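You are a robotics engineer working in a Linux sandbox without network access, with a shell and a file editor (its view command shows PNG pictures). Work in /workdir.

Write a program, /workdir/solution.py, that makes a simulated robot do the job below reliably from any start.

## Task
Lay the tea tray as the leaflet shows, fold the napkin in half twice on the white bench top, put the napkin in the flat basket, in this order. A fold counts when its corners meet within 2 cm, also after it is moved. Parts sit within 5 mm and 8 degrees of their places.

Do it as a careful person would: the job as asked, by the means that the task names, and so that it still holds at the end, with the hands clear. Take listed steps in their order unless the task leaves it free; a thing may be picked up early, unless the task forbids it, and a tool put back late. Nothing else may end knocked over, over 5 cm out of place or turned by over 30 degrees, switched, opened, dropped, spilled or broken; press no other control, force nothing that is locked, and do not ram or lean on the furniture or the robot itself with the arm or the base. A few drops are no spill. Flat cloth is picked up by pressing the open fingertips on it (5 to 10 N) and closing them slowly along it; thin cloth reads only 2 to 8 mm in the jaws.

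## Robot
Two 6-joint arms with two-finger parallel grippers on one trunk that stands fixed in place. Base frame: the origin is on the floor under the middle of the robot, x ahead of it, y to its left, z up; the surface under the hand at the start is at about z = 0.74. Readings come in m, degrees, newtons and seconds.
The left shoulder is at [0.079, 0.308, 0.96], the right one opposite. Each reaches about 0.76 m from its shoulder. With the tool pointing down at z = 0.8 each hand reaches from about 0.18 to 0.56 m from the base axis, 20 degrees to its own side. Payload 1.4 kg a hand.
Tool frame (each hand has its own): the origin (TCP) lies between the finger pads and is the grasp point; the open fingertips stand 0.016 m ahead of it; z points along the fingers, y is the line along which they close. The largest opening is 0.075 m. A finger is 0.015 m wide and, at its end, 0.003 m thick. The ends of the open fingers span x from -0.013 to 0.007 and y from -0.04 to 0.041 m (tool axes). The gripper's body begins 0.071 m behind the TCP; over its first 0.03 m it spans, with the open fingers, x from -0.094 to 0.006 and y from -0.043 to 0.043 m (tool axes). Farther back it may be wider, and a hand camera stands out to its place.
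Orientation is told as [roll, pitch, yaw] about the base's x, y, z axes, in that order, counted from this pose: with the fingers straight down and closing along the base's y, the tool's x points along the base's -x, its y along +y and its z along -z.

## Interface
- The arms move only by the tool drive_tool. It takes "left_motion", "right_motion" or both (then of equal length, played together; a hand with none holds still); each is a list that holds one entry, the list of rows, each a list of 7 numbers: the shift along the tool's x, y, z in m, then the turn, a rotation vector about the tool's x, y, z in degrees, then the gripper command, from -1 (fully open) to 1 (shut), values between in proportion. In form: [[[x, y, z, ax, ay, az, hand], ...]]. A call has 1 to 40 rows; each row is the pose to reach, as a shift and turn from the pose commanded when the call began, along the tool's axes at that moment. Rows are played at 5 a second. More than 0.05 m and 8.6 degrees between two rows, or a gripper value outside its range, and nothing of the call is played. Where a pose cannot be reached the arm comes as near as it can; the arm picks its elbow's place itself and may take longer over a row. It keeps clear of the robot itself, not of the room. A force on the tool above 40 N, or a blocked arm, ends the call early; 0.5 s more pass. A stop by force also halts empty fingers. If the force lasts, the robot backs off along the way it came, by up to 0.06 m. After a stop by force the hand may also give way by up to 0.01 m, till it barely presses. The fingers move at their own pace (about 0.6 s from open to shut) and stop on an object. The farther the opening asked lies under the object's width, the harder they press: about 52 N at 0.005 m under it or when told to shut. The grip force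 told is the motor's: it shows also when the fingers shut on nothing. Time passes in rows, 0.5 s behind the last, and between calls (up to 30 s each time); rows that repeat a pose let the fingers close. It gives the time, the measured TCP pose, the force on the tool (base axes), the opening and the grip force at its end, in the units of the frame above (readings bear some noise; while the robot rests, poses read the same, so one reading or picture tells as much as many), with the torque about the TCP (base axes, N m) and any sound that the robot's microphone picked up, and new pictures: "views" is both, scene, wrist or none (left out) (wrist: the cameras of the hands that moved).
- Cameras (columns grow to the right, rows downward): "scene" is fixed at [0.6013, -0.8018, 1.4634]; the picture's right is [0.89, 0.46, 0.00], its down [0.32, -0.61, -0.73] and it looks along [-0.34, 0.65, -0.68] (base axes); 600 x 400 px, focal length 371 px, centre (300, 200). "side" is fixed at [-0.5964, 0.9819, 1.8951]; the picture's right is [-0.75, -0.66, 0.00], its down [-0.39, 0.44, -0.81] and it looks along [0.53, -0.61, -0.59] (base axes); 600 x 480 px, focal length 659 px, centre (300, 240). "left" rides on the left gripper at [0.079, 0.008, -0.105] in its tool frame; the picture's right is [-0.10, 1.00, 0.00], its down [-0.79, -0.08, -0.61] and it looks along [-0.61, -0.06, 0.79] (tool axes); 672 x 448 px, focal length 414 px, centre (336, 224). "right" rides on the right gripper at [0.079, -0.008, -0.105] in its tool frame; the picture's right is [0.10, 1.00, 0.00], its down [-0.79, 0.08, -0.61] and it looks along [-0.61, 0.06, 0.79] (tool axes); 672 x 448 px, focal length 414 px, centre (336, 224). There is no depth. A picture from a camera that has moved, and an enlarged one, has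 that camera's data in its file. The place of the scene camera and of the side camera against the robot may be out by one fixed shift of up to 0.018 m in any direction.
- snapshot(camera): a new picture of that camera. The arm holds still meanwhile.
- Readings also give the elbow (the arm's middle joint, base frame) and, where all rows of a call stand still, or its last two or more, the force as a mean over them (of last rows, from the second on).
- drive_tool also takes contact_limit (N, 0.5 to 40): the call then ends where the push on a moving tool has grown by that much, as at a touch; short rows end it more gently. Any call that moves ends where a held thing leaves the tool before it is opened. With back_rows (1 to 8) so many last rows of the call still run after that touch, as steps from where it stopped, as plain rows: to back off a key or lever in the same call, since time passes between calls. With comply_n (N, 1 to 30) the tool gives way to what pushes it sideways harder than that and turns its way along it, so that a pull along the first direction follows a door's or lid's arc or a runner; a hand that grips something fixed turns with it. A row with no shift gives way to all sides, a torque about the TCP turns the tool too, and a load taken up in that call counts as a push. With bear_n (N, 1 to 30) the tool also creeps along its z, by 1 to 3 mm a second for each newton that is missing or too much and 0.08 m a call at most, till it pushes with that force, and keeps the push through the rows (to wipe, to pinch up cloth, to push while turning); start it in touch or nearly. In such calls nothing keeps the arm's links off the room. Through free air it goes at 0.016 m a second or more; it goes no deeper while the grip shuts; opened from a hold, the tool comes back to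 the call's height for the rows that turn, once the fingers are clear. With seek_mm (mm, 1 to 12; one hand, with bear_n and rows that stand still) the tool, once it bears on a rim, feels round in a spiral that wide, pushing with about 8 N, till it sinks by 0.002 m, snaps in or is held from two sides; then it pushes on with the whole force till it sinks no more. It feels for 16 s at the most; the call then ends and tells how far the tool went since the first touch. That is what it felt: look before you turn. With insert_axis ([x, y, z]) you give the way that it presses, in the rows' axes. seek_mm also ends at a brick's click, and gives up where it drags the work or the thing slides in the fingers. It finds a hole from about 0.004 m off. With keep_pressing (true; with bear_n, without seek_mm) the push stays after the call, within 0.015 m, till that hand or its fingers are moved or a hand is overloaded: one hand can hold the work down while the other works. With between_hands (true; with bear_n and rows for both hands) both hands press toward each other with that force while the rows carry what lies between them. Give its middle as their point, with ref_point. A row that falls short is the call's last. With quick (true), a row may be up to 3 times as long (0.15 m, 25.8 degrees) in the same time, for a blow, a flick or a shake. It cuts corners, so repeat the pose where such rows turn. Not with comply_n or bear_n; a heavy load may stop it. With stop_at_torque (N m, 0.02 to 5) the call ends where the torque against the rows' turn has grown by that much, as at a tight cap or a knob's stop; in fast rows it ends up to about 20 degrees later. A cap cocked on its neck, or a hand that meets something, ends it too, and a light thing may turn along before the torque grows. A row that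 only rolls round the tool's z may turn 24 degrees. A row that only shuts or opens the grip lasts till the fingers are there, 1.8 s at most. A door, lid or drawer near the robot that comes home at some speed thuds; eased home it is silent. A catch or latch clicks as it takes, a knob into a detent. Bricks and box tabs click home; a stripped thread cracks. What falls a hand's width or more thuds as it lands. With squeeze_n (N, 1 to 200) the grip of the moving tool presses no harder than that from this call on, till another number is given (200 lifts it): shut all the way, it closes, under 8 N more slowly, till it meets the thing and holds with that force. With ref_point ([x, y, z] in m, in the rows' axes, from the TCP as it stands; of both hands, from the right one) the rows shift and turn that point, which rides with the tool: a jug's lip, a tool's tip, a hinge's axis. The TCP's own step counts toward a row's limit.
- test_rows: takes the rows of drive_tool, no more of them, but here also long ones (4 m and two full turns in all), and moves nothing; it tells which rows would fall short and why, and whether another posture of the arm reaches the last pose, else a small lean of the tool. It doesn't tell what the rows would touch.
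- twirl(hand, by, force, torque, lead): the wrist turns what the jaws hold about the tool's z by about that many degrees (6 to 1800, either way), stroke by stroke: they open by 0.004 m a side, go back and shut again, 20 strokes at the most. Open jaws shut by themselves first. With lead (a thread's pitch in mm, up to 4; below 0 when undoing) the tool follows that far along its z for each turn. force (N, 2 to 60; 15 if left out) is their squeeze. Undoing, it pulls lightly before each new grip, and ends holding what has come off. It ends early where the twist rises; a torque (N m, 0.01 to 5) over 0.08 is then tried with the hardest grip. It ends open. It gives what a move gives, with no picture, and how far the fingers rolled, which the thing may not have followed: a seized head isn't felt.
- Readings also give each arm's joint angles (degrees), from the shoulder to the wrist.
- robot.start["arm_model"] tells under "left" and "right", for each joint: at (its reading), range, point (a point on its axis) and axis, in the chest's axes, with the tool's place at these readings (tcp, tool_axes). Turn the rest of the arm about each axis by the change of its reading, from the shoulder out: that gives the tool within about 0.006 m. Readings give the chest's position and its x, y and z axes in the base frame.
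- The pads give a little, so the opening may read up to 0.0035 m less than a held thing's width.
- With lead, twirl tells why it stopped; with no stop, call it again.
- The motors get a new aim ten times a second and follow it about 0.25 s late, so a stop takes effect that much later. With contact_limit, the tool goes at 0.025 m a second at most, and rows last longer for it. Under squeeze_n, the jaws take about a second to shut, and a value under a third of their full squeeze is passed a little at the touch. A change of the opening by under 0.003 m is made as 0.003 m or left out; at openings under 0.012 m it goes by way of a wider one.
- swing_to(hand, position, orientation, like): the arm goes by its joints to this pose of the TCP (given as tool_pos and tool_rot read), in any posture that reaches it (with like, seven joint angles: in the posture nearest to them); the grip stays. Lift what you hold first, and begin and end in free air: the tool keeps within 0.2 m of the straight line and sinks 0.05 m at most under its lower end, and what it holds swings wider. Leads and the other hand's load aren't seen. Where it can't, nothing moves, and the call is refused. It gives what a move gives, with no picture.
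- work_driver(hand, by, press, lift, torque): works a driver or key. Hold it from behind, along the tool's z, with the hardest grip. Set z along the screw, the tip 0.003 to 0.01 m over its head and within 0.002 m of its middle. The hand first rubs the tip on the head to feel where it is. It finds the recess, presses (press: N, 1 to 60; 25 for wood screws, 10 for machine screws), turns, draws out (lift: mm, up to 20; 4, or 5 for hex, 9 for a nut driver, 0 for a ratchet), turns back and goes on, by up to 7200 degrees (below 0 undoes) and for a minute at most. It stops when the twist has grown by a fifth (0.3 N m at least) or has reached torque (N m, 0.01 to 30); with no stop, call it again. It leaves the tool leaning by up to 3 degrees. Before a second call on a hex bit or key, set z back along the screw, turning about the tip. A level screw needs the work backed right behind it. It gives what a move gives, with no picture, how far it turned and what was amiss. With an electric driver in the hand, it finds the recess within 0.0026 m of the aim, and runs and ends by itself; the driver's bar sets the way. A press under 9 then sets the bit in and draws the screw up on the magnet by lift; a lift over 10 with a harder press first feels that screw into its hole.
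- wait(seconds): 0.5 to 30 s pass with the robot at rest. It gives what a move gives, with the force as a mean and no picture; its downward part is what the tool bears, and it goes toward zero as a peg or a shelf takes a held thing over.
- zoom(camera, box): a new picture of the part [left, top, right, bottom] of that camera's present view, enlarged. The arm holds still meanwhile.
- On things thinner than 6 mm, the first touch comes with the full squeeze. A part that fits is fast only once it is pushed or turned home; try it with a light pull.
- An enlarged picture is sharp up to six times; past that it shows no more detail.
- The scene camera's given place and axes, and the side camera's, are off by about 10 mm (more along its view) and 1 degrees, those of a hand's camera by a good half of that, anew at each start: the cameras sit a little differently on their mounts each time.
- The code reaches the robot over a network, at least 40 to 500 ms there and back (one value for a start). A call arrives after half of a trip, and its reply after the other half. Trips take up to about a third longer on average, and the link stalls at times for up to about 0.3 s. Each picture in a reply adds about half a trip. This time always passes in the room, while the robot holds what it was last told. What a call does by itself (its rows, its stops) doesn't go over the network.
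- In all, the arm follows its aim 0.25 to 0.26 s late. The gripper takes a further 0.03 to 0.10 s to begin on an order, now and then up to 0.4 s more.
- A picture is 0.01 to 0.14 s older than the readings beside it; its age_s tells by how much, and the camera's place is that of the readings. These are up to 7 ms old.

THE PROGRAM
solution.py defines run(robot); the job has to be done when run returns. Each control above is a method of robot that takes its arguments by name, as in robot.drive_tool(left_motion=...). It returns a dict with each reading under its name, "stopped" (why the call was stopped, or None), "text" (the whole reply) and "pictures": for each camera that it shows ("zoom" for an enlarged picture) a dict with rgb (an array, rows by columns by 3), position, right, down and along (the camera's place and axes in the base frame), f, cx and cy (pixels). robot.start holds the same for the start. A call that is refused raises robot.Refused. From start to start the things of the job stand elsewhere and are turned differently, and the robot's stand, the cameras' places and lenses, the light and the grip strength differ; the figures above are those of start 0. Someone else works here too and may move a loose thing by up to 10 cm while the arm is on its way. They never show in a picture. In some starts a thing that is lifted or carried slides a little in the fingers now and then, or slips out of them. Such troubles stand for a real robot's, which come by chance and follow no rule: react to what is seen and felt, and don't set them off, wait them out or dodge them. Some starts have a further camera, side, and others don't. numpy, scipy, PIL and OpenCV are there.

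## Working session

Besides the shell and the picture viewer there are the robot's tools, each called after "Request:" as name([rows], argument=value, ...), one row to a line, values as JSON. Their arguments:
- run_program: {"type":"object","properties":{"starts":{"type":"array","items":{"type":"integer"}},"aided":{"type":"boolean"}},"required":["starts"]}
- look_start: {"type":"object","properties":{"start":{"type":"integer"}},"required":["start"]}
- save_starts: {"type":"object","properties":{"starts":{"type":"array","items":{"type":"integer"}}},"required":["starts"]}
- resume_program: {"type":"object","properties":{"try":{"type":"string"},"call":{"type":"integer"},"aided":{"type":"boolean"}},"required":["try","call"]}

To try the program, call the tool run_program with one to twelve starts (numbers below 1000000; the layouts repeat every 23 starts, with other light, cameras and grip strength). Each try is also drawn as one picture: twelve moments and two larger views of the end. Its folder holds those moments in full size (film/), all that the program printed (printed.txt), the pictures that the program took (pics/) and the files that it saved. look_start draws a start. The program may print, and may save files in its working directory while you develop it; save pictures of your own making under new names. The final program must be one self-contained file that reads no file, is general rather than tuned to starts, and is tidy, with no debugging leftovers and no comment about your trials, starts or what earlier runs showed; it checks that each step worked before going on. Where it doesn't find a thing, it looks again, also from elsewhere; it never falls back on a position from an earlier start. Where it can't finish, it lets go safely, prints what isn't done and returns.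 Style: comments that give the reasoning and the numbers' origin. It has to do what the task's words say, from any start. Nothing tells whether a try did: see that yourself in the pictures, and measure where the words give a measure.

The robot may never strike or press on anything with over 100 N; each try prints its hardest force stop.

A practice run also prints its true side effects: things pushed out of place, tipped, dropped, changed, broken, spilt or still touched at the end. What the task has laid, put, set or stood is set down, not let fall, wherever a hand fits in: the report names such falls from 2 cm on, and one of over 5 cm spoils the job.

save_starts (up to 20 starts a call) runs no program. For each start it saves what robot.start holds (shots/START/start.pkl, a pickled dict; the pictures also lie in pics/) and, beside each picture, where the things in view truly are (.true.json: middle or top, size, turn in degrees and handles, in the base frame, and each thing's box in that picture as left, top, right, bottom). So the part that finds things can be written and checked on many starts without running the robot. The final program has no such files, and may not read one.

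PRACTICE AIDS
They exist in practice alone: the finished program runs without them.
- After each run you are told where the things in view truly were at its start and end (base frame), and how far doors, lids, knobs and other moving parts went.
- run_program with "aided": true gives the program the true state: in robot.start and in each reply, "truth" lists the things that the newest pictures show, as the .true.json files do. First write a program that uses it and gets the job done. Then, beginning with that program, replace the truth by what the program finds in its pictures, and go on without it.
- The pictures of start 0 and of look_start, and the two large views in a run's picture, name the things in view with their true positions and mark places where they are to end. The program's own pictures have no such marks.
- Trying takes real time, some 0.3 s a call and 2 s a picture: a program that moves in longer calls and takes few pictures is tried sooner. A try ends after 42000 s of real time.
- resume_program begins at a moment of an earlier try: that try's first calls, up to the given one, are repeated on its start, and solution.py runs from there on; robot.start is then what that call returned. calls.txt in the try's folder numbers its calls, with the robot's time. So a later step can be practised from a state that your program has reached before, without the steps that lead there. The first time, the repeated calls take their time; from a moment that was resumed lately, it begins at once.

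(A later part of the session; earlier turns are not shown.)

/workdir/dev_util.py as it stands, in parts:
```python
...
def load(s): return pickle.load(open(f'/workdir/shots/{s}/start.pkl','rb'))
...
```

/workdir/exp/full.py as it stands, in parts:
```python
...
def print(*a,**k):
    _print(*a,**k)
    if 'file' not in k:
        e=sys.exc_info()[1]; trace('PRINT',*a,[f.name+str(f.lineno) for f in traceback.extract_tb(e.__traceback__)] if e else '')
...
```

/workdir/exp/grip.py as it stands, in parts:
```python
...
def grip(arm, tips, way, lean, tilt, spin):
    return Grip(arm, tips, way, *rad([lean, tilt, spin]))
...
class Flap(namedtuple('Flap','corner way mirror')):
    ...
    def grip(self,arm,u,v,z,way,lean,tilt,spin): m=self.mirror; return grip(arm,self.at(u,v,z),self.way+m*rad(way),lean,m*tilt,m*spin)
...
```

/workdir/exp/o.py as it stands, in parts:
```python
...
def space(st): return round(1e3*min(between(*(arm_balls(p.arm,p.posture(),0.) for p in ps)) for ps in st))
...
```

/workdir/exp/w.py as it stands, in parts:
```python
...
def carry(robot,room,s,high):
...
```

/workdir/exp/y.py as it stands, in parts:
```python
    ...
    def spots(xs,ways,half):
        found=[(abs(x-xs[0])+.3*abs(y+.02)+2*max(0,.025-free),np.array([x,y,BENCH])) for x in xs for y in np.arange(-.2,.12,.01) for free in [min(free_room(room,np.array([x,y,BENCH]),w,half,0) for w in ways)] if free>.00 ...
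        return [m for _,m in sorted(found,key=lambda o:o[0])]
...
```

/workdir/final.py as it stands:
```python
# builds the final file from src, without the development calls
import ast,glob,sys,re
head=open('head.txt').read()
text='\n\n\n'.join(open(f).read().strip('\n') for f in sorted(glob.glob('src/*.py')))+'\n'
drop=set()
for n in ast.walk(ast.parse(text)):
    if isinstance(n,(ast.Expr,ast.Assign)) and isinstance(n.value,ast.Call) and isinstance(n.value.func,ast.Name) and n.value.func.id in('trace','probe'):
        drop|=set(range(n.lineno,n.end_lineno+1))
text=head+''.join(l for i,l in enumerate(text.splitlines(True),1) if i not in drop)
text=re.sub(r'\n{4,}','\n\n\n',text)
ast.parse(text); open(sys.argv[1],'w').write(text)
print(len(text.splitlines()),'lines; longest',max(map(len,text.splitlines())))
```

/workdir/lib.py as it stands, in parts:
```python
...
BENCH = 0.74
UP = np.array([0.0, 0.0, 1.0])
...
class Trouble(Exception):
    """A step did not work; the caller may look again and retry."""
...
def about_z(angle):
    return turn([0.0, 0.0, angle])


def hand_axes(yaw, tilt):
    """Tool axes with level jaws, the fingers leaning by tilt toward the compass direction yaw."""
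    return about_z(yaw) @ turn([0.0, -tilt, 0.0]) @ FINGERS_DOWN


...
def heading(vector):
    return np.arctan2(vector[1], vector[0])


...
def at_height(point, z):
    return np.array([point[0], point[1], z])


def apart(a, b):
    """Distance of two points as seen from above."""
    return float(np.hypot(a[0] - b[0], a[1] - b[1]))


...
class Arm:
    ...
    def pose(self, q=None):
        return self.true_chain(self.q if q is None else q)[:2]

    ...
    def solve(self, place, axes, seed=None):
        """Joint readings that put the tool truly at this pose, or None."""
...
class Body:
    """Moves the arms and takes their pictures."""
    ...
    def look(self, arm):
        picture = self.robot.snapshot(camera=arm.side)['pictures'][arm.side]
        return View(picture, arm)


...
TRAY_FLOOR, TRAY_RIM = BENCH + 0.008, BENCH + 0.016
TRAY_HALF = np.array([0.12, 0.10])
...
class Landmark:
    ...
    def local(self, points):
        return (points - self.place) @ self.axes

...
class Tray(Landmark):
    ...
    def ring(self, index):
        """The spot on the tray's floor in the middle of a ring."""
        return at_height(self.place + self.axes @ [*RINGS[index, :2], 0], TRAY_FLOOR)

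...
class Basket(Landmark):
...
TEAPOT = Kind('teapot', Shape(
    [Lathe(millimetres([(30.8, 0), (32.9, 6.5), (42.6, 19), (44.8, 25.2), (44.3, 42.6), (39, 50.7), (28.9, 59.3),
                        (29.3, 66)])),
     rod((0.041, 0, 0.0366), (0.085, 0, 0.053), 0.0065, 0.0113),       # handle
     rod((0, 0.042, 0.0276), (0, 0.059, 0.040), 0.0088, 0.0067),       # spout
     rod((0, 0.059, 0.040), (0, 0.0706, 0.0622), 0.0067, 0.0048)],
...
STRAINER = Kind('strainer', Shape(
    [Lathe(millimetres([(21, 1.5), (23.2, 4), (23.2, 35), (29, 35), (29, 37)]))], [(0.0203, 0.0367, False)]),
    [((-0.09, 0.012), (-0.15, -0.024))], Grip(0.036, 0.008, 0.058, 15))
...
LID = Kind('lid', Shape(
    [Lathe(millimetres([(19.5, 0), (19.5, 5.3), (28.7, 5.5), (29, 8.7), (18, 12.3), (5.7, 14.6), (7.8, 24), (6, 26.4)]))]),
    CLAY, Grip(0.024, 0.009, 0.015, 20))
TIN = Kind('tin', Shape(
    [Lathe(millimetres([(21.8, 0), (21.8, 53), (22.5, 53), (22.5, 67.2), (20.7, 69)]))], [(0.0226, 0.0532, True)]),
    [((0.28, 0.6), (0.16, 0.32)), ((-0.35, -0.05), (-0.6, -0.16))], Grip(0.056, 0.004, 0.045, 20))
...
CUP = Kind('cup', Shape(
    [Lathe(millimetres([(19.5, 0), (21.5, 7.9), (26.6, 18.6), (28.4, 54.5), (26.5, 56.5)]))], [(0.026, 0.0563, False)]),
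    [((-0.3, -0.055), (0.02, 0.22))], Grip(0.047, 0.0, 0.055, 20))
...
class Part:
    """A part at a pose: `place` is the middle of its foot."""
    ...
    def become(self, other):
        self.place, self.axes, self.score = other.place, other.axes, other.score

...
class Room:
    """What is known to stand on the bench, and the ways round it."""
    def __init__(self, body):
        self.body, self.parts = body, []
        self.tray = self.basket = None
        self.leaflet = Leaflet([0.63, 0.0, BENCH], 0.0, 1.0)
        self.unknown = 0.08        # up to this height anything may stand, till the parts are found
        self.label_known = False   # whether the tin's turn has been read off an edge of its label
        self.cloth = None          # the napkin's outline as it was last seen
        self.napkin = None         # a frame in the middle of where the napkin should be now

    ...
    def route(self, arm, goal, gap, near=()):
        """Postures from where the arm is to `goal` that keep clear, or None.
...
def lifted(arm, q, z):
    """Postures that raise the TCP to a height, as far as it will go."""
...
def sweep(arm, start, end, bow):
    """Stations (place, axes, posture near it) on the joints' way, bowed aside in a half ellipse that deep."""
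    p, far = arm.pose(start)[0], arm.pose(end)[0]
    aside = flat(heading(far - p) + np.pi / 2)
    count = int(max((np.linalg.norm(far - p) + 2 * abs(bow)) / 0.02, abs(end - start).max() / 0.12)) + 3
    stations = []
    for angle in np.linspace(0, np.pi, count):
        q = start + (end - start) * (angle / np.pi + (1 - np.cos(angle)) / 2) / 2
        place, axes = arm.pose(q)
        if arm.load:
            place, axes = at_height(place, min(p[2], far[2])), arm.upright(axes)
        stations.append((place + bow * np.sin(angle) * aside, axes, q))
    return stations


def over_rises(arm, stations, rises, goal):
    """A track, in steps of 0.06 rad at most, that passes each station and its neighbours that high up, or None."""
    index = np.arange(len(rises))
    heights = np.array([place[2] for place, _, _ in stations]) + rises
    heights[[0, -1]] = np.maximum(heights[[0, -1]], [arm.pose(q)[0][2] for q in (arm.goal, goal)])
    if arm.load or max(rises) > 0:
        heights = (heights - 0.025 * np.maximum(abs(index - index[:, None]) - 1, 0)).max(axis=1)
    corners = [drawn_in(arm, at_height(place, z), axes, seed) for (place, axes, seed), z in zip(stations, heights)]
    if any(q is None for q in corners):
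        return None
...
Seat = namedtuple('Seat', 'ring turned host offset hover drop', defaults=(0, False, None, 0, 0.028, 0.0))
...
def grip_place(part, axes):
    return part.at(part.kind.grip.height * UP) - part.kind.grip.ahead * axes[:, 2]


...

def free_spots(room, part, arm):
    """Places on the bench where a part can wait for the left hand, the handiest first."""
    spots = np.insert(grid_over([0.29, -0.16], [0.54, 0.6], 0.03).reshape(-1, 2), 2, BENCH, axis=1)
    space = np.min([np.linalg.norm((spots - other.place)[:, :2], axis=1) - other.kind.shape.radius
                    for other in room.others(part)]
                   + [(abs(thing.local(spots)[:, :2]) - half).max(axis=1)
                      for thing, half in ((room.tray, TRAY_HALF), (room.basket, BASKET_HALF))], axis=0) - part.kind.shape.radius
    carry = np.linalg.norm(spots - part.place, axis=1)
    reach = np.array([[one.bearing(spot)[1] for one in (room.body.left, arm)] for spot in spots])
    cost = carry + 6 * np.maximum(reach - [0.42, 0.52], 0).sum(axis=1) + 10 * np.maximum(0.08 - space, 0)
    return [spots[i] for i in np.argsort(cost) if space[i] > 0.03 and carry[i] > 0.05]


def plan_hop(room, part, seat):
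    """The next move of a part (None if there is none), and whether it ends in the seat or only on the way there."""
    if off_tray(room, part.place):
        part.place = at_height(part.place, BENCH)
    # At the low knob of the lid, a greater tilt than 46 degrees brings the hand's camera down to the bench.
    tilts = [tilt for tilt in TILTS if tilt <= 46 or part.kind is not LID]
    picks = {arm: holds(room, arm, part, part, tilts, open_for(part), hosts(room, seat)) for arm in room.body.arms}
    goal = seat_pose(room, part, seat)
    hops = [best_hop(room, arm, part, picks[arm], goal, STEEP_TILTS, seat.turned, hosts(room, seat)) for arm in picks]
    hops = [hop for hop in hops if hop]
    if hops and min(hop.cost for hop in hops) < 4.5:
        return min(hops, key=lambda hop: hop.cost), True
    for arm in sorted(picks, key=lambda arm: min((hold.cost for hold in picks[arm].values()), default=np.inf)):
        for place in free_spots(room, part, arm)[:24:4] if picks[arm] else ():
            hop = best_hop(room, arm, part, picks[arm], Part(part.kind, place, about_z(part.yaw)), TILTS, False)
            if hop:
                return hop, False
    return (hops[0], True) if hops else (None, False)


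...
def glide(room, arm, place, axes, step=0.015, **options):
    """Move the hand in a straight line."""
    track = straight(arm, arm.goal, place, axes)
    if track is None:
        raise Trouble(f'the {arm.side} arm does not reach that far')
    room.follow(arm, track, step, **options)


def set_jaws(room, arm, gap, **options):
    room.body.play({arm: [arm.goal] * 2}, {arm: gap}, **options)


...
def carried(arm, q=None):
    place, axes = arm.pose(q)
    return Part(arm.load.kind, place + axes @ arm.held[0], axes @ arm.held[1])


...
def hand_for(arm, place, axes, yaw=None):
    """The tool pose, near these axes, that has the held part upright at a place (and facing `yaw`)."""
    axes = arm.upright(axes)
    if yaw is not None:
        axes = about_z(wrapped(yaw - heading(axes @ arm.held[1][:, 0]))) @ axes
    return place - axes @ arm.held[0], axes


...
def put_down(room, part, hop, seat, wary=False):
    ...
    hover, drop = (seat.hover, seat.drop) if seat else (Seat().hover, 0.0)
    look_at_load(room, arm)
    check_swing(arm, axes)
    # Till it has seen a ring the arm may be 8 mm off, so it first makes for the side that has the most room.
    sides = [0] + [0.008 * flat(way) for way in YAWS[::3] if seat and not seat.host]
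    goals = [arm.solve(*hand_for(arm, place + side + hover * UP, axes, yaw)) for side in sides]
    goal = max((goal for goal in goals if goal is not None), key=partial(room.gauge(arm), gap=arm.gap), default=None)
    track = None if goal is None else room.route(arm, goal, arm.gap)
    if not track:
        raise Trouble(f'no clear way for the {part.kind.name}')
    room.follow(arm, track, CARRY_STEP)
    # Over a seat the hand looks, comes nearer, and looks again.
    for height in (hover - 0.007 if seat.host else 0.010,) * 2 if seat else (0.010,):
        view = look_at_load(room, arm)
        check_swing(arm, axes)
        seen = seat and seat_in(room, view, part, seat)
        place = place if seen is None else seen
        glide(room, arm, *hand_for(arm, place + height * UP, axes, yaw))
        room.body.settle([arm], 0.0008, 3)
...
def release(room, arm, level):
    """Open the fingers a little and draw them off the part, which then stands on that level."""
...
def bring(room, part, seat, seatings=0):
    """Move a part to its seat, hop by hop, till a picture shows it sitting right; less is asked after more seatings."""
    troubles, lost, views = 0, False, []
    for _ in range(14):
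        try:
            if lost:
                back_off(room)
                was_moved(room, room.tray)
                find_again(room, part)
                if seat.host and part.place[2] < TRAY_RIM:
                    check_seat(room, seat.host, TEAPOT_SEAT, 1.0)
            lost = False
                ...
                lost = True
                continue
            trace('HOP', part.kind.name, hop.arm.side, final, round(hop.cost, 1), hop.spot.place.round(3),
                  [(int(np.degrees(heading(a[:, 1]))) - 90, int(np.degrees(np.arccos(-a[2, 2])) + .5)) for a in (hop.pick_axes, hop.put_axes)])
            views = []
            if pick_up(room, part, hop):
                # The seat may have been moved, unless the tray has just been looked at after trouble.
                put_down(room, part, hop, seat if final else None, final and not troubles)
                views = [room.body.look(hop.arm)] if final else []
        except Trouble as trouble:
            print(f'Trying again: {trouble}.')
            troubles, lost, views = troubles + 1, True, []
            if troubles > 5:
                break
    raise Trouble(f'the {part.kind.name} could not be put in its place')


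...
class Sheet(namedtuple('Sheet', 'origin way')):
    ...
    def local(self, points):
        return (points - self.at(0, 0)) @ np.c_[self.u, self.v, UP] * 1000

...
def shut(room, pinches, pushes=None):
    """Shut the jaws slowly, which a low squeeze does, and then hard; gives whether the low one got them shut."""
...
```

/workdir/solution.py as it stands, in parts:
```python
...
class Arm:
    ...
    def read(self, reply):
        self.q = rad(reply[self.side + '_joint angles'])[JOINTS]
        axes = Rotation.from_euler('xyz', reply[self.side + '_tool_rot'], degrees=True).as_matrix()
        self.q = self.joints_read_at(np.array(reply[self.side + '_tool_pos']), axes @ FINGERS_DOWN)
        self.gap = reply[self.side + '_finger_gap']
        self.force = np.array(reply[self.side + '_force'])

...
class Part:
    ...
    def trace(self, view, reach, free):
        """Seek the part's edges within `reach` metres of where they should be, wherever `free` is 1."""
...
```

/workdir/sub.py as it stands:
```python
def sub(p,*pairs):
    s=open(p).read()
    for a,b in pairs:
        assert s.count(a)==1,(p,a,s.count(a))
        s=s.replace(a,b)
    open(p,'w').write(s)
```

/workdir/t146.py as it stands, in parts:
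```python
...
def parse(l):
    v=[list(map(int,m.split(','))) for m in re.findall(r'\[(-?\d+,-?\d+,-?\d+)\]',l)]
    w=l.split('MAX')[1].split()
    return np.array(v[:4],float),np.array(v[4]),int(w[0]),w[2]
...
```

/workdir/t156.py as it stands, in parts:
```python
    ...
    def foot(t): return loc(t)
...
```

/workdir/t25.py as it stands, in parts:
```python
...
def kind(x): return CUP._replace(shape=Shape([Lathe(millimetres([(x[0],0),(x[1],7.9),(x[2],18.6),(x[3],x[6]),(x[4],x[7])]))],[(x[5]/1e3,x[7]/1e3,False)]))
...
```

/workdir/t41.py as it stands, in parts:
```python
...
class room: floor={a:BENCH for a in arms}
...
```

```bash
cd /workdir; cat > e_last.py <<'E'
from sub import sub
sub('src/50_room.py',
 ("        self.cloth = None ", "        self.barred = []           # places to which the part in hand had no way from where it stands\n        self.cloth = None "))
sub('src/70_tray.py',
 ("def free_spots(room, part, arm):", '''def barred(room, place):
    """Whether the way to this place, or to one within a part's width of it, has been found shut."""
    return any(apart(place, other) < 0.07 for other in room.barred)


def free_spots(room, part, arm):'''),
 ("if space[i] > 0.03 and carry[i] > 0.05]", "if space[i] > 0.03 and carry[i] > 0.05 and not barred(room, spots[i])]"),
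 ("    if hops and min(hop.cost for hop in hops) < 4.5:", "    if hops and min(hop.cost for hop in hops) < 4.5 and not barred(room, goal.place):"),
 ("    if not track:\n        raise Trouble(f'no clear way for the {part.kind.name}')", "    if not track:\n        room.barred.append(place)\n        raise Trouble(f'no clear way for the {part.kind.name}')"),
 ("""        if arm.load:
            foot, (place, axes) = carried(arm).place, arm.pose()
            level = TRAY_FLOOR if (abs(room.tray.local(foot)[:2]) < TRAY_HALF).all() else BENCH
            with suppress(Trouble):
                if arm.gap > 0.5 * arm.load.kind.grip.width:
                    glide(room, arm, place - (foot[2] - level) * UP, axes, 0.005, contact_limit=18)
            release(room, arm, level)
""", """        if arm.load:
            # The jaws may still have been closing on a part that has slipped, so the opening is read afresh.
            set_jaws(room, arm, 0.0)
            foot, (place, axes) = carried(arm).place, arm.pose()
            level = TRAY_FLOOR if (abs(room.tray.local(foot)[:2]) < TRAY_HALF).all() else BENCH
            with suppress(Trouble):
                if arm.gap > 0.5 * arm.load.kind.grip.width:
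                    glide(room, arm, place - (foot[2] - level) * UP, axes, 0.005, contact_limit=18)
            # Empty fingers may hang in the mouth of what they have lost; opened there, they would wedge in it.
            if arm.gap < 0.002:
                arm.load.become(Part(arm.load.kind, at_height(foot, level), about_z(carried(arm).yaw)))
                arm.load = None
            else:
                release(room, arm, level)
"""),
 ("    troubles, lost, views = 0, False, []\n", "    troubles, lost, views, room.barred = 0, False, [], []\n"),
 ("                views = [room.body.look(hop.arm)] if final else []\n", "                views, room.barred = [room.body.look(hop.arm)] if final else [], []\n"))
E
python3 e_last.py; cat src/*.py > lib.py; grep -n "Grip(" src/*.py; sed -n '/def play/,/def renew_aim/p' src/25_body.py | head -90
cat > t175.py <<'E'
from off import *
import pickle,time
D=pickle.load(open('v/room342.pkl','rb')); start=pickle.load(open('shots/342/start.pkl','rb')); B=Body(type('R',(),{'start':start})); room=Room(B); room.unknown=0.
for a in B.arms: a.offset,a.shift,a.mount,a.mount_axes,a.white=D['cal'][a.side]
room.tray,room.basket=Tray(*D['marks'][0]),Basket(*D['marks'][1]); room.leaflet=D['leaflet']
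K={k.name:k for k in (TEAPOT,TIN,CUP,LID,STRAINER)}; room.parts=[Part(K[n],p,a) for n,p,a in D['parts']]
pot=room.parts[0]; pot.place,pot.axes=room.tray.ring(0),room.tray.axes; st=room.parts[-1]
for k in range(4):
    t=time.time()
    for a in B.arms: a.load=None; a.q=a.goal=a.solve(np.array([0.22,0.55*a.sign,1.02]),hand_axes(0.9*a.sign,0.3))
    hop,final=plan_hop(room,st,Seat(host=pot,offset=.031*UP,hover=.046,drop=.009)); arm=hop.arm
    place,axes=grip_place(st,hop.pick_axes),hop.pick_axes; q=arm.solve(place,axes); arm.load,arm.held=st,((st.place-place)@axes,axes.T@st.axes)
    arm.goal=arm.q=lifted(arm,q,place[2]+.028)[-1]
    goal=arm.solve(*hand_for(arm,hop.spot.place+.028*UP,hop.put_axes)); tr=goal is not None and room.route(arm,goal,.058)
    print(arm.side,final,round(hop.cost,1),hop.spot.place.round(3),[(int(np.degrees(heading(a[:,1])))-90,int(np.degrees(np.arccos(-a[2,2]))+.5)) for a in (hop.pick_axes,hop.put_axes)],'route',bool(tr),np.degrees(arm.goal).round(),np.degrees(goal).round(),round(time.time()-t,1),flush=True)
    room.barred.append(hop.spot.place)
E
timeout 50 python3 t175.py; python3 final.py solution.py; python3 chk.py solution.py | tail -3
```

```text
src/45_parts.py:20:    [(0.0265, 0.0657, False)]), CLAY, Grip(0.063, 0.0125, 0.058, 35))
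src/45_parts.py:23:    [((-0.09, 0.012), (-0.15, -0.024))], Grip(0.036, 0.008, 0.058, 15))
src/45_parts.py:28:    CLAY, Grip(0.024, 0.009, 0.015, 20))
src/45_parts.py:31:    [((0.28, 0.6), (0.16, 0.32)), ((-0.35, -0.05), (-0.6, -0.16))], Grip(0.056, 0.004, 0.045, 20))
src/45_parts.py:35:    [((-0.3, -0.055), (0.02, 0.22))], Grip(0.047, 0.0, 0.055, 20))
    def play(self, tracks, gaps=None, pushes=None, cloth=False, **options):
        """Play joint tracks ({arm: rows}) of equal length; gaps and pushes give each arm's opening and downward push.

        Limp cloth can set off the robot's slip stop while it is still held, so with `cloth` the move goes on after that.
        It also goes on where the robot, to spare its trunk, stays up to 12 mm short of a row.
        """
        count, first = len(next(iter(tracks.values()))), 0
        plans = {arm: (track, np.broadcast_to((gaps or {}).get(arm, arm.jaws), count),
                       np.broadcast_to((pushes or {}).get(arm, 0.0), count)) for arm, track in tracks.items()}
        while first < count:
            motions = {arm.side + '_motion': arm.rows(*(column[first:first + 40] for column in plan))
                       for arm, plan in plans.items()}
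            try:
                reply = self.take(self.robot.drive_tool(**motions, **options))
            except self.robot.Refused as refusal:
                reply = {'stopped': f'refused: {refusal}', 'text': ''}
            slip = cloth and re.search(r'row (\d+).*left the tool', reply['stopped'] or '')
            short = re.findall(r'(left|right) hand out of reach[^(]*?(\d+) \(.*?short by ([\d.]+) m', reply['text'])
            for side, last_row, _ in short:
                arm = getattr(self, side)
                if int(last_row) == min(40, count - first):
                    arm.aim = arm.chain(arm.q + arm.drag + arm.sag)[:2]
            first += int(slip[1]) if slip else 40
            if slip:
                for arm in tracks:
                    arm.goal, arm.aim = arm.q.copy(), arm.chain(arm.q)[:2]
                first = min(first, count - 1)
            elif reply['stopped'] or reply['text'].count('out of reach') > sum(float(by) <= 0.012 for _, _, by in short):
                trace('STOP', reply['stopped'], short)
                for arm in tracks:
                    self.lose_aim(arm)
                return False
        return True

    @staticmethod
    def lose_aim(arm):
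        """After a stop the robot's command lies about where the arm is."""
        arm.goal, arm.drag, arm.sag = arm.q.copy(), np.zeros(6), np.zeros(6)
        arm.aim = arm.chain(arm.q)[:2]

    def renew_aim(self, arm):
right True 2.5 [0.357 0.187 0.779] [(-16, 24), (59, 24)] route True [-16.  31. 104.  19.  89.  -1.] [58. 63. 38. 54. 89. -2.] 7.8
right False 0.5 [ 0.29 -0.07  0.74] [(-16, 0), (44, 0)] route True [-16.  53.  65.  62.  89.  -1.] [ 45.  30. 105.  44.  89.  -1.] 4.4
right False 0.5 [ 0.29 -0.16  0.74] [(-16, 0), (29, 0)] route True [-16.  53.  65.  62.  89.  -1.] [ 31.  20. 121.  39.  89.   1.] 3.9
right False 0.5 [ 0.38 -0.1   0.74] [(-16, 0), (29, 0)] route True [-16.  53.  65.  62.  89.  -1.] [32. 40. 88. 51. 89.  1.] 3.3
2997 lines; longest 143
undefined []
unused ['run']
unused methods []
```

```bash
cd /workdir; cp solution.py old/solution_final_b.py; cp -r src old/src_056; python3 -c "import ast;ast.parse(open('solution.py').read())"; grep -c "trace(" solution.py
```

```text
2
```

Request:
run_program(starts=[344,345,346,347,348,349,350,351,352,353])

```text
start 344: the program ran to its end; ended at 1032 s after 558 calls; force stops 0; side effects: none; picture: runs/057_start344/film.png
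truly, at the start (base frame, m): tea tray middle [0.307, 0.204, 0.748], turned -90.0 degrees; clay teapot middle [0.563, 0.137, 0.773], turned 9.0 degrees; tea tin middle [0.472, 0.293, 0.774], turned 65.0 degrees; small cup middle [0.667, 0.259, 0.768], turned -77.0 degrees; small cup middle [0.658, -0.366, 0.768], turned 63.0 degrees; small cup middle [0.528, -0.435, 0.768], turned -107.0 degrees; tea strainer middle [0.585, -0.283, 0.758], turned -88.0 degrees; teapot lid middle [0.641, -0.533, 0.753], turned -155.0 degrees; napkin middle [0.41, -0.112, 0.74], its own corners [[0.25, 0.041, 0.742], [0.257, -0.261, 0.741], [0.561, -0.26, 0.741], [0.553, 0.043, 0.741]], 100% lying open; white bench top top [0.528, -0.1, 0.74], turned -90.0 degrees; napkin basket top [0.293, -0.398, 0.744], turned -84.0 degrees; flat basket middle [0.293, -0.398, 0.754], turned -84.0 degrees
truly, at the end (base frame, m): tea tray middle [0.307, 0.204, 0.748], turned -90.0 degrees; clay teapot middle [0.354, 0.227, 0.781], turned -89.0 degrees; tea tin middle [0.357, 0.131, 0.782], turned -93.0 degrees; small cup middle [0.246, 0.279, 0.776], turned -77.0 degrees; small cup middle [0.249, 0.203, 0.776], turned 124.0 degrees; small cup middle [0.248, 0.129, 0.776], turned -17.0 degrees; tea strainer middle [0.341, 0.249, 0.798], turned -25.0 degrees; teapot lid middle [0.342, 0.25, 0.823], turned -34.0 degrees; napkin middle [0.291, -0.401, 0.748], its own corners [[0.364, -0.338, 0.746], [0.365, -0.342, 0.746], [0.366, -0.338, 0.745], [0.364, -0.347, 0.75]], 27% lying open; white bench top top [0.528, -0.1, 0.74], turned -90.0 degrees; napkin basket top [0.293, -0.398, 0.744], turned -84.0 degrees; flat basket middle [0.293, -0.398, 0.754], turned -84.0 degrees
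All done.

start 345: the program ran to its end; ended at 1044 s after 573 calls; force stops 0; side effects: none; picture: runs/057_start345/film.png
truly, at the start (base frame, m): tea tray middle [0.309, 0.223, 0.748], turned -93.0 degrees; clay teapot middle [0.52, 0.067, 0.773], turned 4.0 degrees; tea tin middle [0.429, 0.404, 0.774], turned 87.0 degrees; small cup middle [0.576, 0.263, 0.768], turned -158.0 degrees; small cup middle [0.442, -0.382, 0.768], turned 43.0 degrees; small cup middle [0.611, -0.466, 0.768], turned 127.0 degrees; tea strainer middle [0.559, -0.351, 0.758], turned 93.0 degrees; teapot lid middle [0.441, -0.494, 0.753], turned -67.0 degrees; napkin middle [0.384, -0.151, 0.74], its own corners [[0.229, 0.008, 0.742], [0.226, -0.295, 0.741], [0.53, -0.303, 0.741], [0.532, -0.001, 0.741]], 100% lying open; white bench top top [0.528, -0.15, 0.74], turned -90.0 degrees; napkin basket top [0.283, -0.45, 0.744], turned -91.0 degrees; flat basket middle [0.283, -0.45, 0.754], turned -91.0 degrees
truly, at the end (base frame, m): tea tray middle [0.309, 0.223, 0.748], turned -94.0 degrees; clay teapot middle [0.361, 0.241, 0.781], turned -93.0 degrees; tea tin middle [0.355, 0.143, 0.782], turned -94.0 degrees; small cup middle [0.256, 0.302, 0.776], turned 157.0 degrees; small cup middle [0.249, 0.227, 0.776], turned 118.0 degrees; small cup middle [0.247, 0.152, 0.776], turned -143.0 degrees; tea strainer middle [0.345, 0.264, 0.798], turned 167.0 degrees; teapot lid middle [0.346, 0.264, 0.823], turned 37.0 degrees; napkin middle [0.277, -0.439, 0.747], its own corners [[0.349, -0.371, 0.747], [0.348, -0.375, 0.746], [0.35, -0.374, 0.745], [0.346, -0.376, 0.748]], 25% lying open; white bench top top [0.528, -0.15, 0.74], turned -90.0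 degrees; napkin basket top [0.283, -0.45, 0.744], turned -91.0 degrees; flat basket middle [0.283, -0.45, 0.754], turned -91.0 degrees
Trying again: the tin is not where it was.
All done.

start 346: the program ran to its end; ended at 424 s after 207 calls; force stops 0; side effects: none; picture: runs/057_start346/film.png
truly, at the start (base frame, m): tea tray middle [0.345, 0.298, 0.748], turned -93.0 degrees; clay teapot middle [0.593, 0.207, 0.773], turned 25.0 degrees; tea tin middle [0.512, 0.382, 0.774], turned 99.0 degrees; small cup middle [0.633, 0.383, 0.768], turned 104.0 degrees; small cup middle [0.631, -0.231, 0.768], turned -139.0 degrees; small cup middle [0.553, -0.384, 0.768], turned 89.0 degrees; tea strainer middle [0.588, -0.475, 0.758], turned 165.0 degrees; teapot lid middle [0.518, -0.262, 0.753], turned 106.0 degrees; napkin middle [0.434, -0.051, 0.74], its own corners [[0.279, 0.108, 0.742], [0.276, -0.195, 0.741], [0.58, -0.203, 0.741], [0.582, 0.099, 0.741]], 100% lying open; white bench top top [0.578, -0.05, 0.74], turned -90.0 degrees; napkin basket top [0.339, -0.38, 0.744], turned -94.0 degrees; flat basket middle [0.339, -0.38, 0.754], turned -94.0 degrees
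truly, at the end (base frame, m): tea tray middle [0.345, 0.298, 0.748], turned -93.0 degrees; clay teapot middle [0.396, 0.318, 0.781], turned -93.0 degrees; tea tin middle [0.512, 0.382, 0.774], turned 99.0 degrees; small cup middle [0.633, 0.383, 0.768], turned 104.0 degrees; small cup middle [0.631, -0.231, 0.768], turned -139.0 degrees; small cup middle [0.553, -0.384, 0.768], turned 89.0 degrees; tea strainer middle [0.588, -0.475, 0.758], turned 165.0 degrees; teapot lid middle [0.518, -0.262, 0.753], turned 106.0 degrees; napkin middle [0.434, -0.051, 0.74], its own corners [[0.279, 0.108, 0.742], [0.276, -0.195, 0.741], [0.58, -0.203, 0.741], [0.582, 0.099, 0.741]], 100% lying open; white bench top top [0.578, -0.05, 0.74], turned -90.0 degrees; napkin basket top [0.339, -0.38, 0.744], turned -94.0 degrees; flat basket middle [0.339, -0.38, 0.754], turned -94.0 degrees
Trying again: the strainer is not where it was.
Trying again: the strainer is not where it was.
Trying again: the strainer is not where it was.
Trying again: the strainer is not where it was.
Trying again: the strainer is not where it was.
Trying again: the strainer is not where it was.
Giving up: the strainer could not be put in its place.
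Not done: laying the tea tray, folding the napkin twice, putting the napkin in the basket, evening the corners of the napkin.

start 347: the program ran to its end; ended at 994 s after 591 calls; force stops 0; side effects: none; picture: runs/057_start347/film.png
truly, at the start (base frame, m): tea tray middle [0.367, 0.387, 0.748], turned -87.0 degrees; clay teapot middle [0.578, 0.322, 0.773], turned 0.0 degrees; tea tin middle [0.76, 0.353, 0.774], turned -31.0 degrees; small cup middle [0.649, 0.528, 0.768], turned -75.0 degrees; small cup middle [0.676, -0.341, 0.768], turned -127.0 degrees; small cup middle [0.637, -0.237, 0.768], turned 156.0 degrees; tea strainer middle [0.546, -0.172, 0.758], turned -99.0 degrees; teapot lid middle [0.554, -0.351, 0.753], turned -85.0 degrees; napkin middle [0.452, 0.05, 0.74], its own corners [[0.287, 0.199, 0.742], [0.303, -0.103, 0.741], [0.607, -0.093, 0.741], [0.591, 0.209, 0.741]], 100% lying open; white bench top top [0.578, 0.05, 0.74], turned -90.0 degrees; napkin basket top [0.354, -0.275, 0.744], turned -99.0 degrees; flat basket middle [0.354, -0.275, 0.754], turned -99.0 degrees
truly, at the end (base frame, m): tea tray middle [0.367, 0.387, 0.748], turned -87.0 degrees; clay teapot middle [0.416, 0.412, 0.781], turned -86.0 degrees; tea tin middle [0.419, 0.316, 0.782], turned -88.0 degrees; small cup middle [0.306, 0.461, 0.776], turned -104.0 degrees; small cup middle [0.312, 0.311, 0.776], turned -52.0 degrees; small cup middle [0.307, 0.384, 0.776], turned 172.0 degrees; tea strainer middle [0.4, 0.433, 0.798], turned -96.0 degrees; teapot lid middle [0.401, 0.432, 0.823], turned -84.0 degrees; napkin middle [0.341, -0.28, 0.75], its own corners [[0.436, -0.236, 0.745], [0.41, -0.233, 0.746], [0.439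, -0.239, 0.745], [0.427, -0.237, 0.747]], 27% lying open; white bench top top [0.578, 0.05, 0.74], turned -90.0 degrees; napkin basket top [0.354, -0.275, 0.744], turned -99.0 degrees; flat basket middle [0.354, -0.275, 0.754], turned -99.0 degrees
All done.

start 348: the program ran to its end; ended at 1137 s after 611 calls; force stops 0; side effects: none; picture: runs/057_start348/film.png
truly, at the start (base frame, m): tea tray middle [0.308, 0.285, 0.748], turned -87.0 degrees; clay teapot middle [0.518, 0.174, 0.773], turned -8.0 degrees; tea tin middle [0.483, 0.429, 0.774], turned -46.0 degrees; small cup middle [0.51, 0.334, 0.768], turned 88.0 degrees; small cup middle [0.603, -0.551, 0.768], turned 37.0 degrees; small cup middle [0.594, -0.178, 0.768], turned -115.0 degrees; tea strainer middle [0.605, -0.001, 0.758], turned 159.0 degrees; teapot lid middle [0.538, -0.457, 0.753], turned -6.0 degrees; napkin middle [0.384, -0.051, 0.74], its own corners [[0.229, 0.108, 0.742], [0.226, -0.195, 0.741], [0.53, -0.203, 0.741], [0.532, 0.099, 0.741]], 100% lying open; white bench top top [0.528, -0.05, 0.74], turned -90.0 degrees; napkin basket top [0.35, -0.37, 0.744], turned 13.0 degrees; flat basket middle [0.35, -0.37, 0.754], turned 13.0 degrees
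truly, at the end (base frame, m): tea tray middle [0.308, 0.285, 0.748], turned -87.0 degrees; clay teapot middle [0.355, 0.31, 0.781], turned -87.0 degrees; tea tin middle [0.364, 0.213, 0.782], turned -88.0 degrees; small cup middle [0.247, 0.357, 0.776], turned 88.0 degrees; small cup middle [0.254, 0.207, 0.776], turned 126.0 degrees; small cup middle [0.251, 0.281, 0.776], turned -85.0 degrees; tea strainer middle [0.34, 0.333, 0.798], turned -170.0 degrees; teapot lid middle [0.341, 0.333, 0.823], turned 8.0 degrees; napkin middle [0.34, -0.375, 0.749], its own corners [[0.397, -0.295, 0.745], [0.387, -0.296, 0.746], [0.389, -0.294, 0.745], [0.395, -0.3, 0.747]], 26% lying open; white bench top top [0.528, -0.05, 0.74], turned -90.0 degrees; napkin basket top [0.348, -0.37, 0.744], turned 13.0 degrees; flat basket middle [0.348, -0.37, 0.754], turned 13.0 degrees
Trying again: no clear way for the teapot.
All done.

start 349: the program ran to its end; ended at 1130 s after 583 calls; force stops 0; side effects: none; picture: runs/057_start349/film.png
truly, at the start (base frame, m): tea tray middle [0.308, 0.239, 0.748], turned -96.0 degrees; clay teapot middle [0.558, 0.137, 0.773], turned 1.0 degrees; tea tin middle [0.499, 0.364, 0.774], turned 23.0 degrees; small cup middle [0.711, 0.19, 0.768], turned 68.0 degrees; small cup middle [0.548, -0.423, 0.768], turned 117.0 degrees; small cup middle [0.612, -0.179, 0.768], turned 153.0 degrees; tea strainer middle [0.612, -0.335, 0.758], turned 175.0 degrees; teapot lid middle [0.451, -0.333, 0.753], turned -99.0 degrees; napkin middle [0.329, -0.088, 0.74], its own corners [[0.172, 0.069, 0.742], [0.173, -0.234, 0.741], [0.476, -0.239, 0.741], [0.476, 0.064, 0.741]], 100% lying open; white bench top top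 [0.528, -0.1, 0.74], turned -90.0 degrees; napkin basket top [0.29, -0.39, 0.744], turned -91.0 degrees; flat basket middle [0.29, -0.39, 0.754], turned -91.0 degrees
truly, at the end (base frame, m): tea tray middle [0.304, 0.243, 0.748], turned -95.0 degrees; clay teapot middle [0.352, 0.263, 0.781], turned -95.0 degrees; tea tin middle [0.347, 0.164, 0.782], turned -97.0 degrees; small cup middle [0.251, 0.323, 0.776], turned 53.0 degrees; small cup middle [0.238, 0.173, 0.776], turned -163.0 degrees; small cup middle [0.246, 0.249, 0.776], turned -176.0 degrees; tea strainer middle [0.341, 0.286, 0.798], turned -131.0 degrees; teapot lid middle [0.341, 0.286, 0.823], turned -54.0 degrees; napkin middle [0.275, -0.388, 0.749], its own corners [[0.34, -0.31, 0.746], [0.338, -0.318, 0.746], [0.34, -0.314, 0.745], [0.339, -0.322, 0.748]], 25% lying open; white bench top top [0.528, -0.1, 0.74], turned -90.0 degrees; napkin basket top [0.29, -0.39, 0.744], turned -91.0 degrees; flat basket middle [0.29, -0.39, 0.754], turned -91.0 degrees
Trying again: the place of the cup is not where it was.
All done.

start 350: the program ran to its end; ended at 1112 s after 595 calls; force stops 0; side effects: none; picture: runs/057_start350/film.png
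truly, at the start (base frame, m): tea tray middle [0.364, 0.256, 0.748], turned -90.0 degrees; clay teapot middle [0.583, 0.172, 0.773], turned -7.0 degrees; tea tin middle [0.538, 0.395, 0.774], turned 117.0 degrees; small cup middle [0.668, 0.318, 0.768], turned 26.0 degrees; small cup middle [0.634, -0.22, 0.768], turned -149.0 degrees; small cup middle [0.557, -0.437, 0.768], turned -141.0 degrees; tea strainer middle [0.518, -0.24, 0.758], turned -92.0 degrees; teapot lid middle [0.67, -0.517, 0.753], turned 146.0 degrees; napkin middle [0.426, -0.054, 0.74], its own corners [[0.26, 0.093, 0.742], [0.279, -0.208, 0.741], [0.582, -0.196, 0.741], [0.564, 0.106, 0.741]], 100% lying open; white bench top top [0.578, -0.05, 0.74], turned -90.0 degrees; napkin basket top [0.352, -0.35, 0.744], turned -102.0 degrees; flat basket middle [0.352, -0.35, 0.754], turned -102.0 degrees
truly, at the end (base frame, m): tea tray middle [0.364, 0.256, 0.748], turned -90.0 degrees; clay teapot middle [0.414, 0.278, 0.781], turned -90.0 degrees; tea tin middle [0.415, 0.182, 0.782], turned -92.0 degrees; small cup middle [0.305, 0.332, 0.776], turned 42.0 degrees; small cup middle [0.305, 0.256, 0.776], turned -119.0 degrees; small cup middle [0.305, 0.18, 0.776], turned -66.0 degrees; tea strainer middle [0.397, 0.3, 0.798], turned -66.0 degrees; teapot lid middle [0.398, 0.301, 0.823], turned -93.0 degrees; napkin middle [0.34, -0.349, 0.748], its own corners [[0.422, -0.294, 0.746], [0.416, -0.296, 0.746], [0.418, -0.295, 0.745], [0.419, -0.304, 0.748]], 26% lying open; white bench top top [0.578, -0.05, 0.74], turned -90.0 degrees; napkin basket top [0.352, -0.35, 0.744], turned -102.0 degrees; flat basket middle [0.352, -0.35, 0.754], turned -102.0 degrees
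All done.

start 351: the program ran to its end; ended at 1209 s after 734 calls; force stops 0; side effects: none; picture: runs/057_start351/film.png
truly, at the start (base frame, m): tea tray middle [0.322, 0.469, 0.748], turned 88.0 degrees; clay teapot middle [0.544, 0.408, 0.773], turned -46.0 degrees; tea tin middle [0.484, 0.541, 0.774], turned 74.0 degrees; small cup middle [0.596, 0.263, 0.768], turned 142.0 degrees; small cup middle [0.618, -0.144, 0.768], turned 171.0 degrees; small cup middle [0.461, -0.381, 0.768], turned -163.0 degrees; tea strainer middle [0.554, -0.413, 0.758], turned 175.0 degrees; teapot lid middle [0.592, 0.013, 0.753], turned 14.0 degrees; napkin middle [0.362, 0.1, 0.74], its own corners [[0.218, 0.269, 0.742], [0.195, -0.032, 0.741], [0.497, -0.062, 0.741], [0.52, 0.239, 0.741]], 100% lying open; white bench top top [0.528, 0.1, 0.74], turned -90.0 degrees; napkin basket top [0.355, -0.203, 0.744], turned -102.0 degrees; flat basket middle [0.355, -0.203, 0.754], turned -102.0 degrees
truly, at the end (base frame, m): tea tray middle [0.322, 0.469, 0.748], turned 88.0 degrees; clay teapot middle [0.271, 0.447, 0.781], turned 88.0 degrees; tea tin middle [0.274, 0.546, 0.782], turned 81.0 degrees; small cup middle [0.38, 0.541, 0.776], turned 173.0 degrees; small cup middle [0.379, 0.469, 0.776], turned 170.0 degrees; small cup middle [0.378, 0.393, 0.776], turned -148.0 degrees; tea strainer middle [0.285, 0.423, 0.798], turned -111.0 degrees; teapot lid middle [0.284, 0.424, 0.823], turned 59.0 degrees; napkin middle [0.349, -0.218, 0.749], its own corners [[0.438, -0.162, 0.746], [0.431, -0.166, 0.745], [0.432, -0.158, 0.745], [0.429, -0.168, 0.747]], 26% lying open; white bench top top [0.528, 0.1, 0.74], turned -90.0 degrees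; napkin basket top [0.355, -0.203, 0.744], turned -102.0 degrees
Trying again: the tin is not where it was.
Trying again: the left arm does not reach that far.
All done.

start 352: the program ran to its end; ended at 1349 s after 762 calls; force stops 0; side effects: none; picture: runs/057_start352/film.png
truly, at the start (base frame, m): tea tray middle [0.285, 0.219, 0.748], turned -83.0 degrees; clay teapot middle [0.581, 0.09, 0.773], turned 3.0 degrees; tea tin middle [0.554, 0.269, 0.774], turned 26.0 degrees; small cup middle [0.462, 0.212, 0.768], turned 149.0 degrees; small cup middle [0.452, -0.649, 0.768], turned 112.0 degrees; small cup middle [0.61, -0.319, 0.768], turned -65.0 degrees; tea strainer middle [0.559, -0.519, 0.758], turned -27.0 degrees; teapot lid middle [0.538, -0.427, 0.753], turned 160.0 degrees; napkin middle [0.355, -0.15, 0.74], its own corners [[0.205, 0.014, 0.742], [0.192, -0.288, 0.741], [0.495, -0.308, 0.741], [0.509, -0.006, 0.741]], 100% lying open; white bench top top [0.528, -0.15, 0.74], turned -90.0 degrees; napkin basket top [0.291, -0.42, 0.744], turned -90.0 degrees; flat basket middle [0.291, -0.42, 0.754], turned -90.0 degrees
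truly, at the end (base frame, m): tea tray middle [0.281, 0.22, 0.748], turned -82.0 degrees; clay teapot middle [0.323, 0.251, 0.781], turned -81.0 degrees; tea tin middle [0.342, 0.153, 0.782], turned -87.0 degrees; small cup middle [0.211, 0.286, 0.776], turned 133.0 degrees; small cup middle [0.232, 0.138, 0.776], turned -123.0 degrees; small cup middle [0.223, 0.212, 0.776], turned -5.0 degrees; tea strainer middle [0.308, 0.272, 0.798], turned 65.0 degrees; teapot lid middle [0.309, 0.273, 0.823], turned 160.0 degrees; napkin middle [0.28, -0.415, 0.748], its own corners [[0.355, -0.352, 0.746], [0.356, -0.356, 0.746], [0.357, -0.354, 0.745], [0.355, -0.362, 0.747]], 26% lying open; white bench top top [0.528, -0.15, 0.74], turned -90.0 degrees; napkin basket top [0.291, -0.42, 0.744], turned -90.0 degrees; flat basket middle [0.291, -0.42, 0.754], turned -90.0 degrees
Trying again: the strainer is not where it was.
Trying again: the place of the lid is not where it was.
Trying again: the place of the cup is not where it was.
All done.

start 353: the program ran to its end; ended at 1143 s after 617 calls; force stops 0; side effects: none; picture: runs/057_start353/film.png
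truly, at the start (base frame, m): tea tray middle [0.321, 0.421, 0.748], turned -77.0 degrees; clay teapot middle [0.54, 0.249, 0.773], turned 10.0 degrees; tea tin middle [0.62, 0.45, 0.774], turned -54.0 degrees; small cup middle [0.296, 0.226, 0.768], turned -7.0 degrees; small cup middle [0.508, -0.215, 0.768], turned -23.0 degrees; small cup middle [0.513, -0.429, 0.768], turned -31.0 degrees; tea strainer middle [0.602, -0.327, 0.758], turned 117.0 degrees; teapot lid middle [0.499, -0.301, 0.753], turned -85.0 degrees; napkin middle [0.384, -0.001, 0.74], its own corners [[0.229, 0.158, 0.742], [0.226, -0.145, 0.741], [0.53, -0.153, 0.741], [0.532, 0.149, 0.741]], 100% lying open; white bench top top [0.528, 0.0, 0.74], turned -90.0 degrees; napkin basket top [0.299, -0.322, 0.744], turned -93.0 degrees; flat basket middle [0.299, -0.322, 0.754], turned -93.0 degrees
truly, at the end (base frame, m): tea tray middle [0.321, 0.421, 0.748], turned -77.0 degrees; clay teapot middle [0.364, 0.453, 0.781], turned -77.0 degrees; tea tin middle [0.387, 0.358, 0.782], turned -77.0 degrees; small cup middle [0.246, 0.483, 0.776], turned 23.0 degrees; small cup middle [0.265, 0.409, 0.776], turned -23.0 degrees; small cup middle [0.281, 0.336, 0.776], turned -34.0 degrees; tea strainer middle [0.347, 0.473, 0.798], turned -137.0 degrees; teapot lid middle [0.348, 0.473, 0.823], turned 5.0 degrees; napkin middle [0.292, -0.336, 0.75], its own corners [[0.366, -0.264, 0.747], [0.364, -0.27, 0.745], [0.363, -0.266, 0.745], [0.362, -0.277, 0.747]], 25% lying open; white bench top top [0.528, 0.0, 0.74], turned -90.0 degrees; napkin basket top [0.299, -0.322, 0.744], turned -93.0 degrees; flat basket middle [0.299, -0.322, 0.754], turned -93.0 degrees
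All done.
```

```bash
cd /workdir; cat judge.py; grep -n "trace(" solution.py; cat > j057.txt <<'E'
344 0.307 0.204 -90 0.354 0.227 -89 0.357 0.131 -93 0.246 0.279 0.249 0.203 0.248 0.129 0.341 0.249 0.364 -0.338 0.746 0.365 -0.342 0.746 0.366 -0.338 0.745 0.364 -0.347 0.75
345 0.309 0.223 -94 0.361 0.241 -93 0.355 0.143 -94 0.256 0.302 0.249 0.227 0.247 0.152 0.345 0.264 0.349 -0.371 0.747 0.348 -0.375 0.746 0.35 -0.374 0.745 0.346 -0.376 0.748
347 0.367 0.387 -87 0.416 0.412 -86 0.419 0.316 -88 0.306 0.461 0.312 0.311 0.307 0.384 0.4 0.433 0.436 -0.236 0.745 0.41 -0.233 0.746 0.439 -0.239 0.745 0.427 -0.237 0.747
348 0.308 0.285 -87 0.355 0.31 -87 0.364 0.213 -88 0.247 0.357 0.254 0.207 0.251 0.281 0.34 0.333 0.397 -0.295 0.745 0.387 -0.296 0.746 0.389 -0.294 0.745 0.395 -0.3 0.747
349 0.304 0.243 -95 0.352 0.263 -95 0.347 0.164 -97 0.251 0.323 0.238 0.173 0.246 0.249 0.341 0.286 0.34 -0.31 0.746 0.338 -0.318 0.746 0.34 -0.314 0.745 0.339 -0.322 0.748
350 0.364 0.256 -90 0.414 0.278 -90 0.415 0.182 -92 0.305 0.332 0.305 0.256 0.305 0.18 0.397 0.3 0.422 -0.294 0.746 0.416 -0.296 0.746 0.418 -0.295 0.745 0.419 -0.304 0.748
351 0.322 0.469 88 0.271 0.447 88 0.274 0.546 81 0.38 0.541 0.379 0.469 0.378 0.393 0.285 0.423 0.438 -0.162 0.746 0.431 -0.166 0.745 0.432 -0.158 0.745 0.429 -0.168 0.747
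352 0.281 0.22 -82 0.323 0.251 -81 0.342 0.153 -87 0.211 0.286 0.232 0.138 0.223 0.212 0.308 0.272 0.355 -0.352 0.746 0.356 -0.356 0.746 0.357 -0.354 0.745 0.355 -0.362 0.747
353 0.321 0.421 -77 0.364 0.453 -77 0.387 0.358 -77 0.246 0.483 0.265 0.409 0.281 0.336 0.347 0.473 0.366 -0.264 0.747 0.364 -0.27 0.745 0.363 -0.266 0.745 0.362 -0.277 0.747
E
python3 judge.py < j057.txt; ls runs/057_start346/pics | tail -30
```

```text
# judge.py < pasted 'start N' + 'at the end' lines
import sys,re,numpy as np
RINGS=np.array([[-.045,.035],[.075,.05],[-.075,-.058],[0,-.058],[.075,-.058]])
R=lambda d:(lambda a:np.array([[np.cos(a),-np.sin(a)],[np.sin(a),np.cos(a)]]))(np.radians(d))
for l in sys.stdin:
    w=l.split()
    if not w: continue
    n,v=w[0],np.array(w[1:],float); tray=v[:3]; loc=lambda p:(np.array(p)-tray[:2])@R(tray[2]); o=[]
    pot,tin,cups,st=v[3:6],v[6:9],v[9:15].reshape(3,2),v[15:17]
    wr=lambda a:(a+180)%360-180
    o+=['pot',((loc(st)-RINGS[0])*1e3).round(1),wr(pot[2]-tray[2]),'tin',((loc(tin[:2])-RINGS[1])*1e3).round(1),wr(tin[2]-tray[2])]
    o+=['cups',*[round(min(np.linalg.norm(loc(c)-r) for r in RINGS[2:])*1e3,1) for c in cups]]
    C=v[17:].reshape(4,-1); o+=['corners',round(np.linalg.norm(C[:,None]-C,axis=2).max()*1e3,1)]
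    print(n,*o)
922:    def trace(self, view, reach, free):
961:            points, found, normals, seen, sharp, scale = part.trace(view, share * reach, free)
344 pot [-0. -1.] 1.0 tin [-2. -0.] -3.0 cups 3.0 1.0 1.0 corners 10.5
345 pot [ 1.6 -1.9] 1.0 tin [1.6 1.5] 0.0 cups 0.4 2.1 1.1 corners 5.9
347 pot [0.8 0.4] 1.0 tin [-1.4 -1.8] -1.0 cups 2.3 2.2 2.1 corners 29.6
348 pot [-1.3 -0.5] 0.0 tin [-0.2  2.2] -1.0 cups 0.9 0.1 1.3 corners 10.1
349 pot [-1.1 -1.9] 0.0 tin [-0.  -0.3] -2.0 cups 1.8 1.7 1.0 corners 12.2
350 pot [ 1. -2.] 0.0 tin [-1.  1.] -2.0 cups 1.4 1.0 1.4 corners 10.6
351 pot [-2.3  0.4] 0.0 tin [0.3 0.7] -7.0 cups 2.7 2.2 1.2 corners 10.9
352 pot [-2.7 -1. ] 1.0 tin [-0.2  1.1] -5.0 cups 2.1 2.0 0.6 corners 10.0
353 pot [0.2 2. ] 0.0 tin [1.2 0.1] 0.0 cups 2.5 1.2 1.2 corners 13.6
173_right.json
173_right.png
177_right.json
177_right.png
184_left.json
184_left.png
188_right.json
188_right.png
191_left.json
191_left.png
194_right.json
194_right.png
202_left.json
202_left.png
205_right.json
205_right.png
209_left.json
209_left.png
212_right.json
212_right.png
220_left.json
220_left.png
223_right.json
223_right.png
226_left.json
226_left.png
230_right.json
230_right.png
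234_right.json
234_right.png
```

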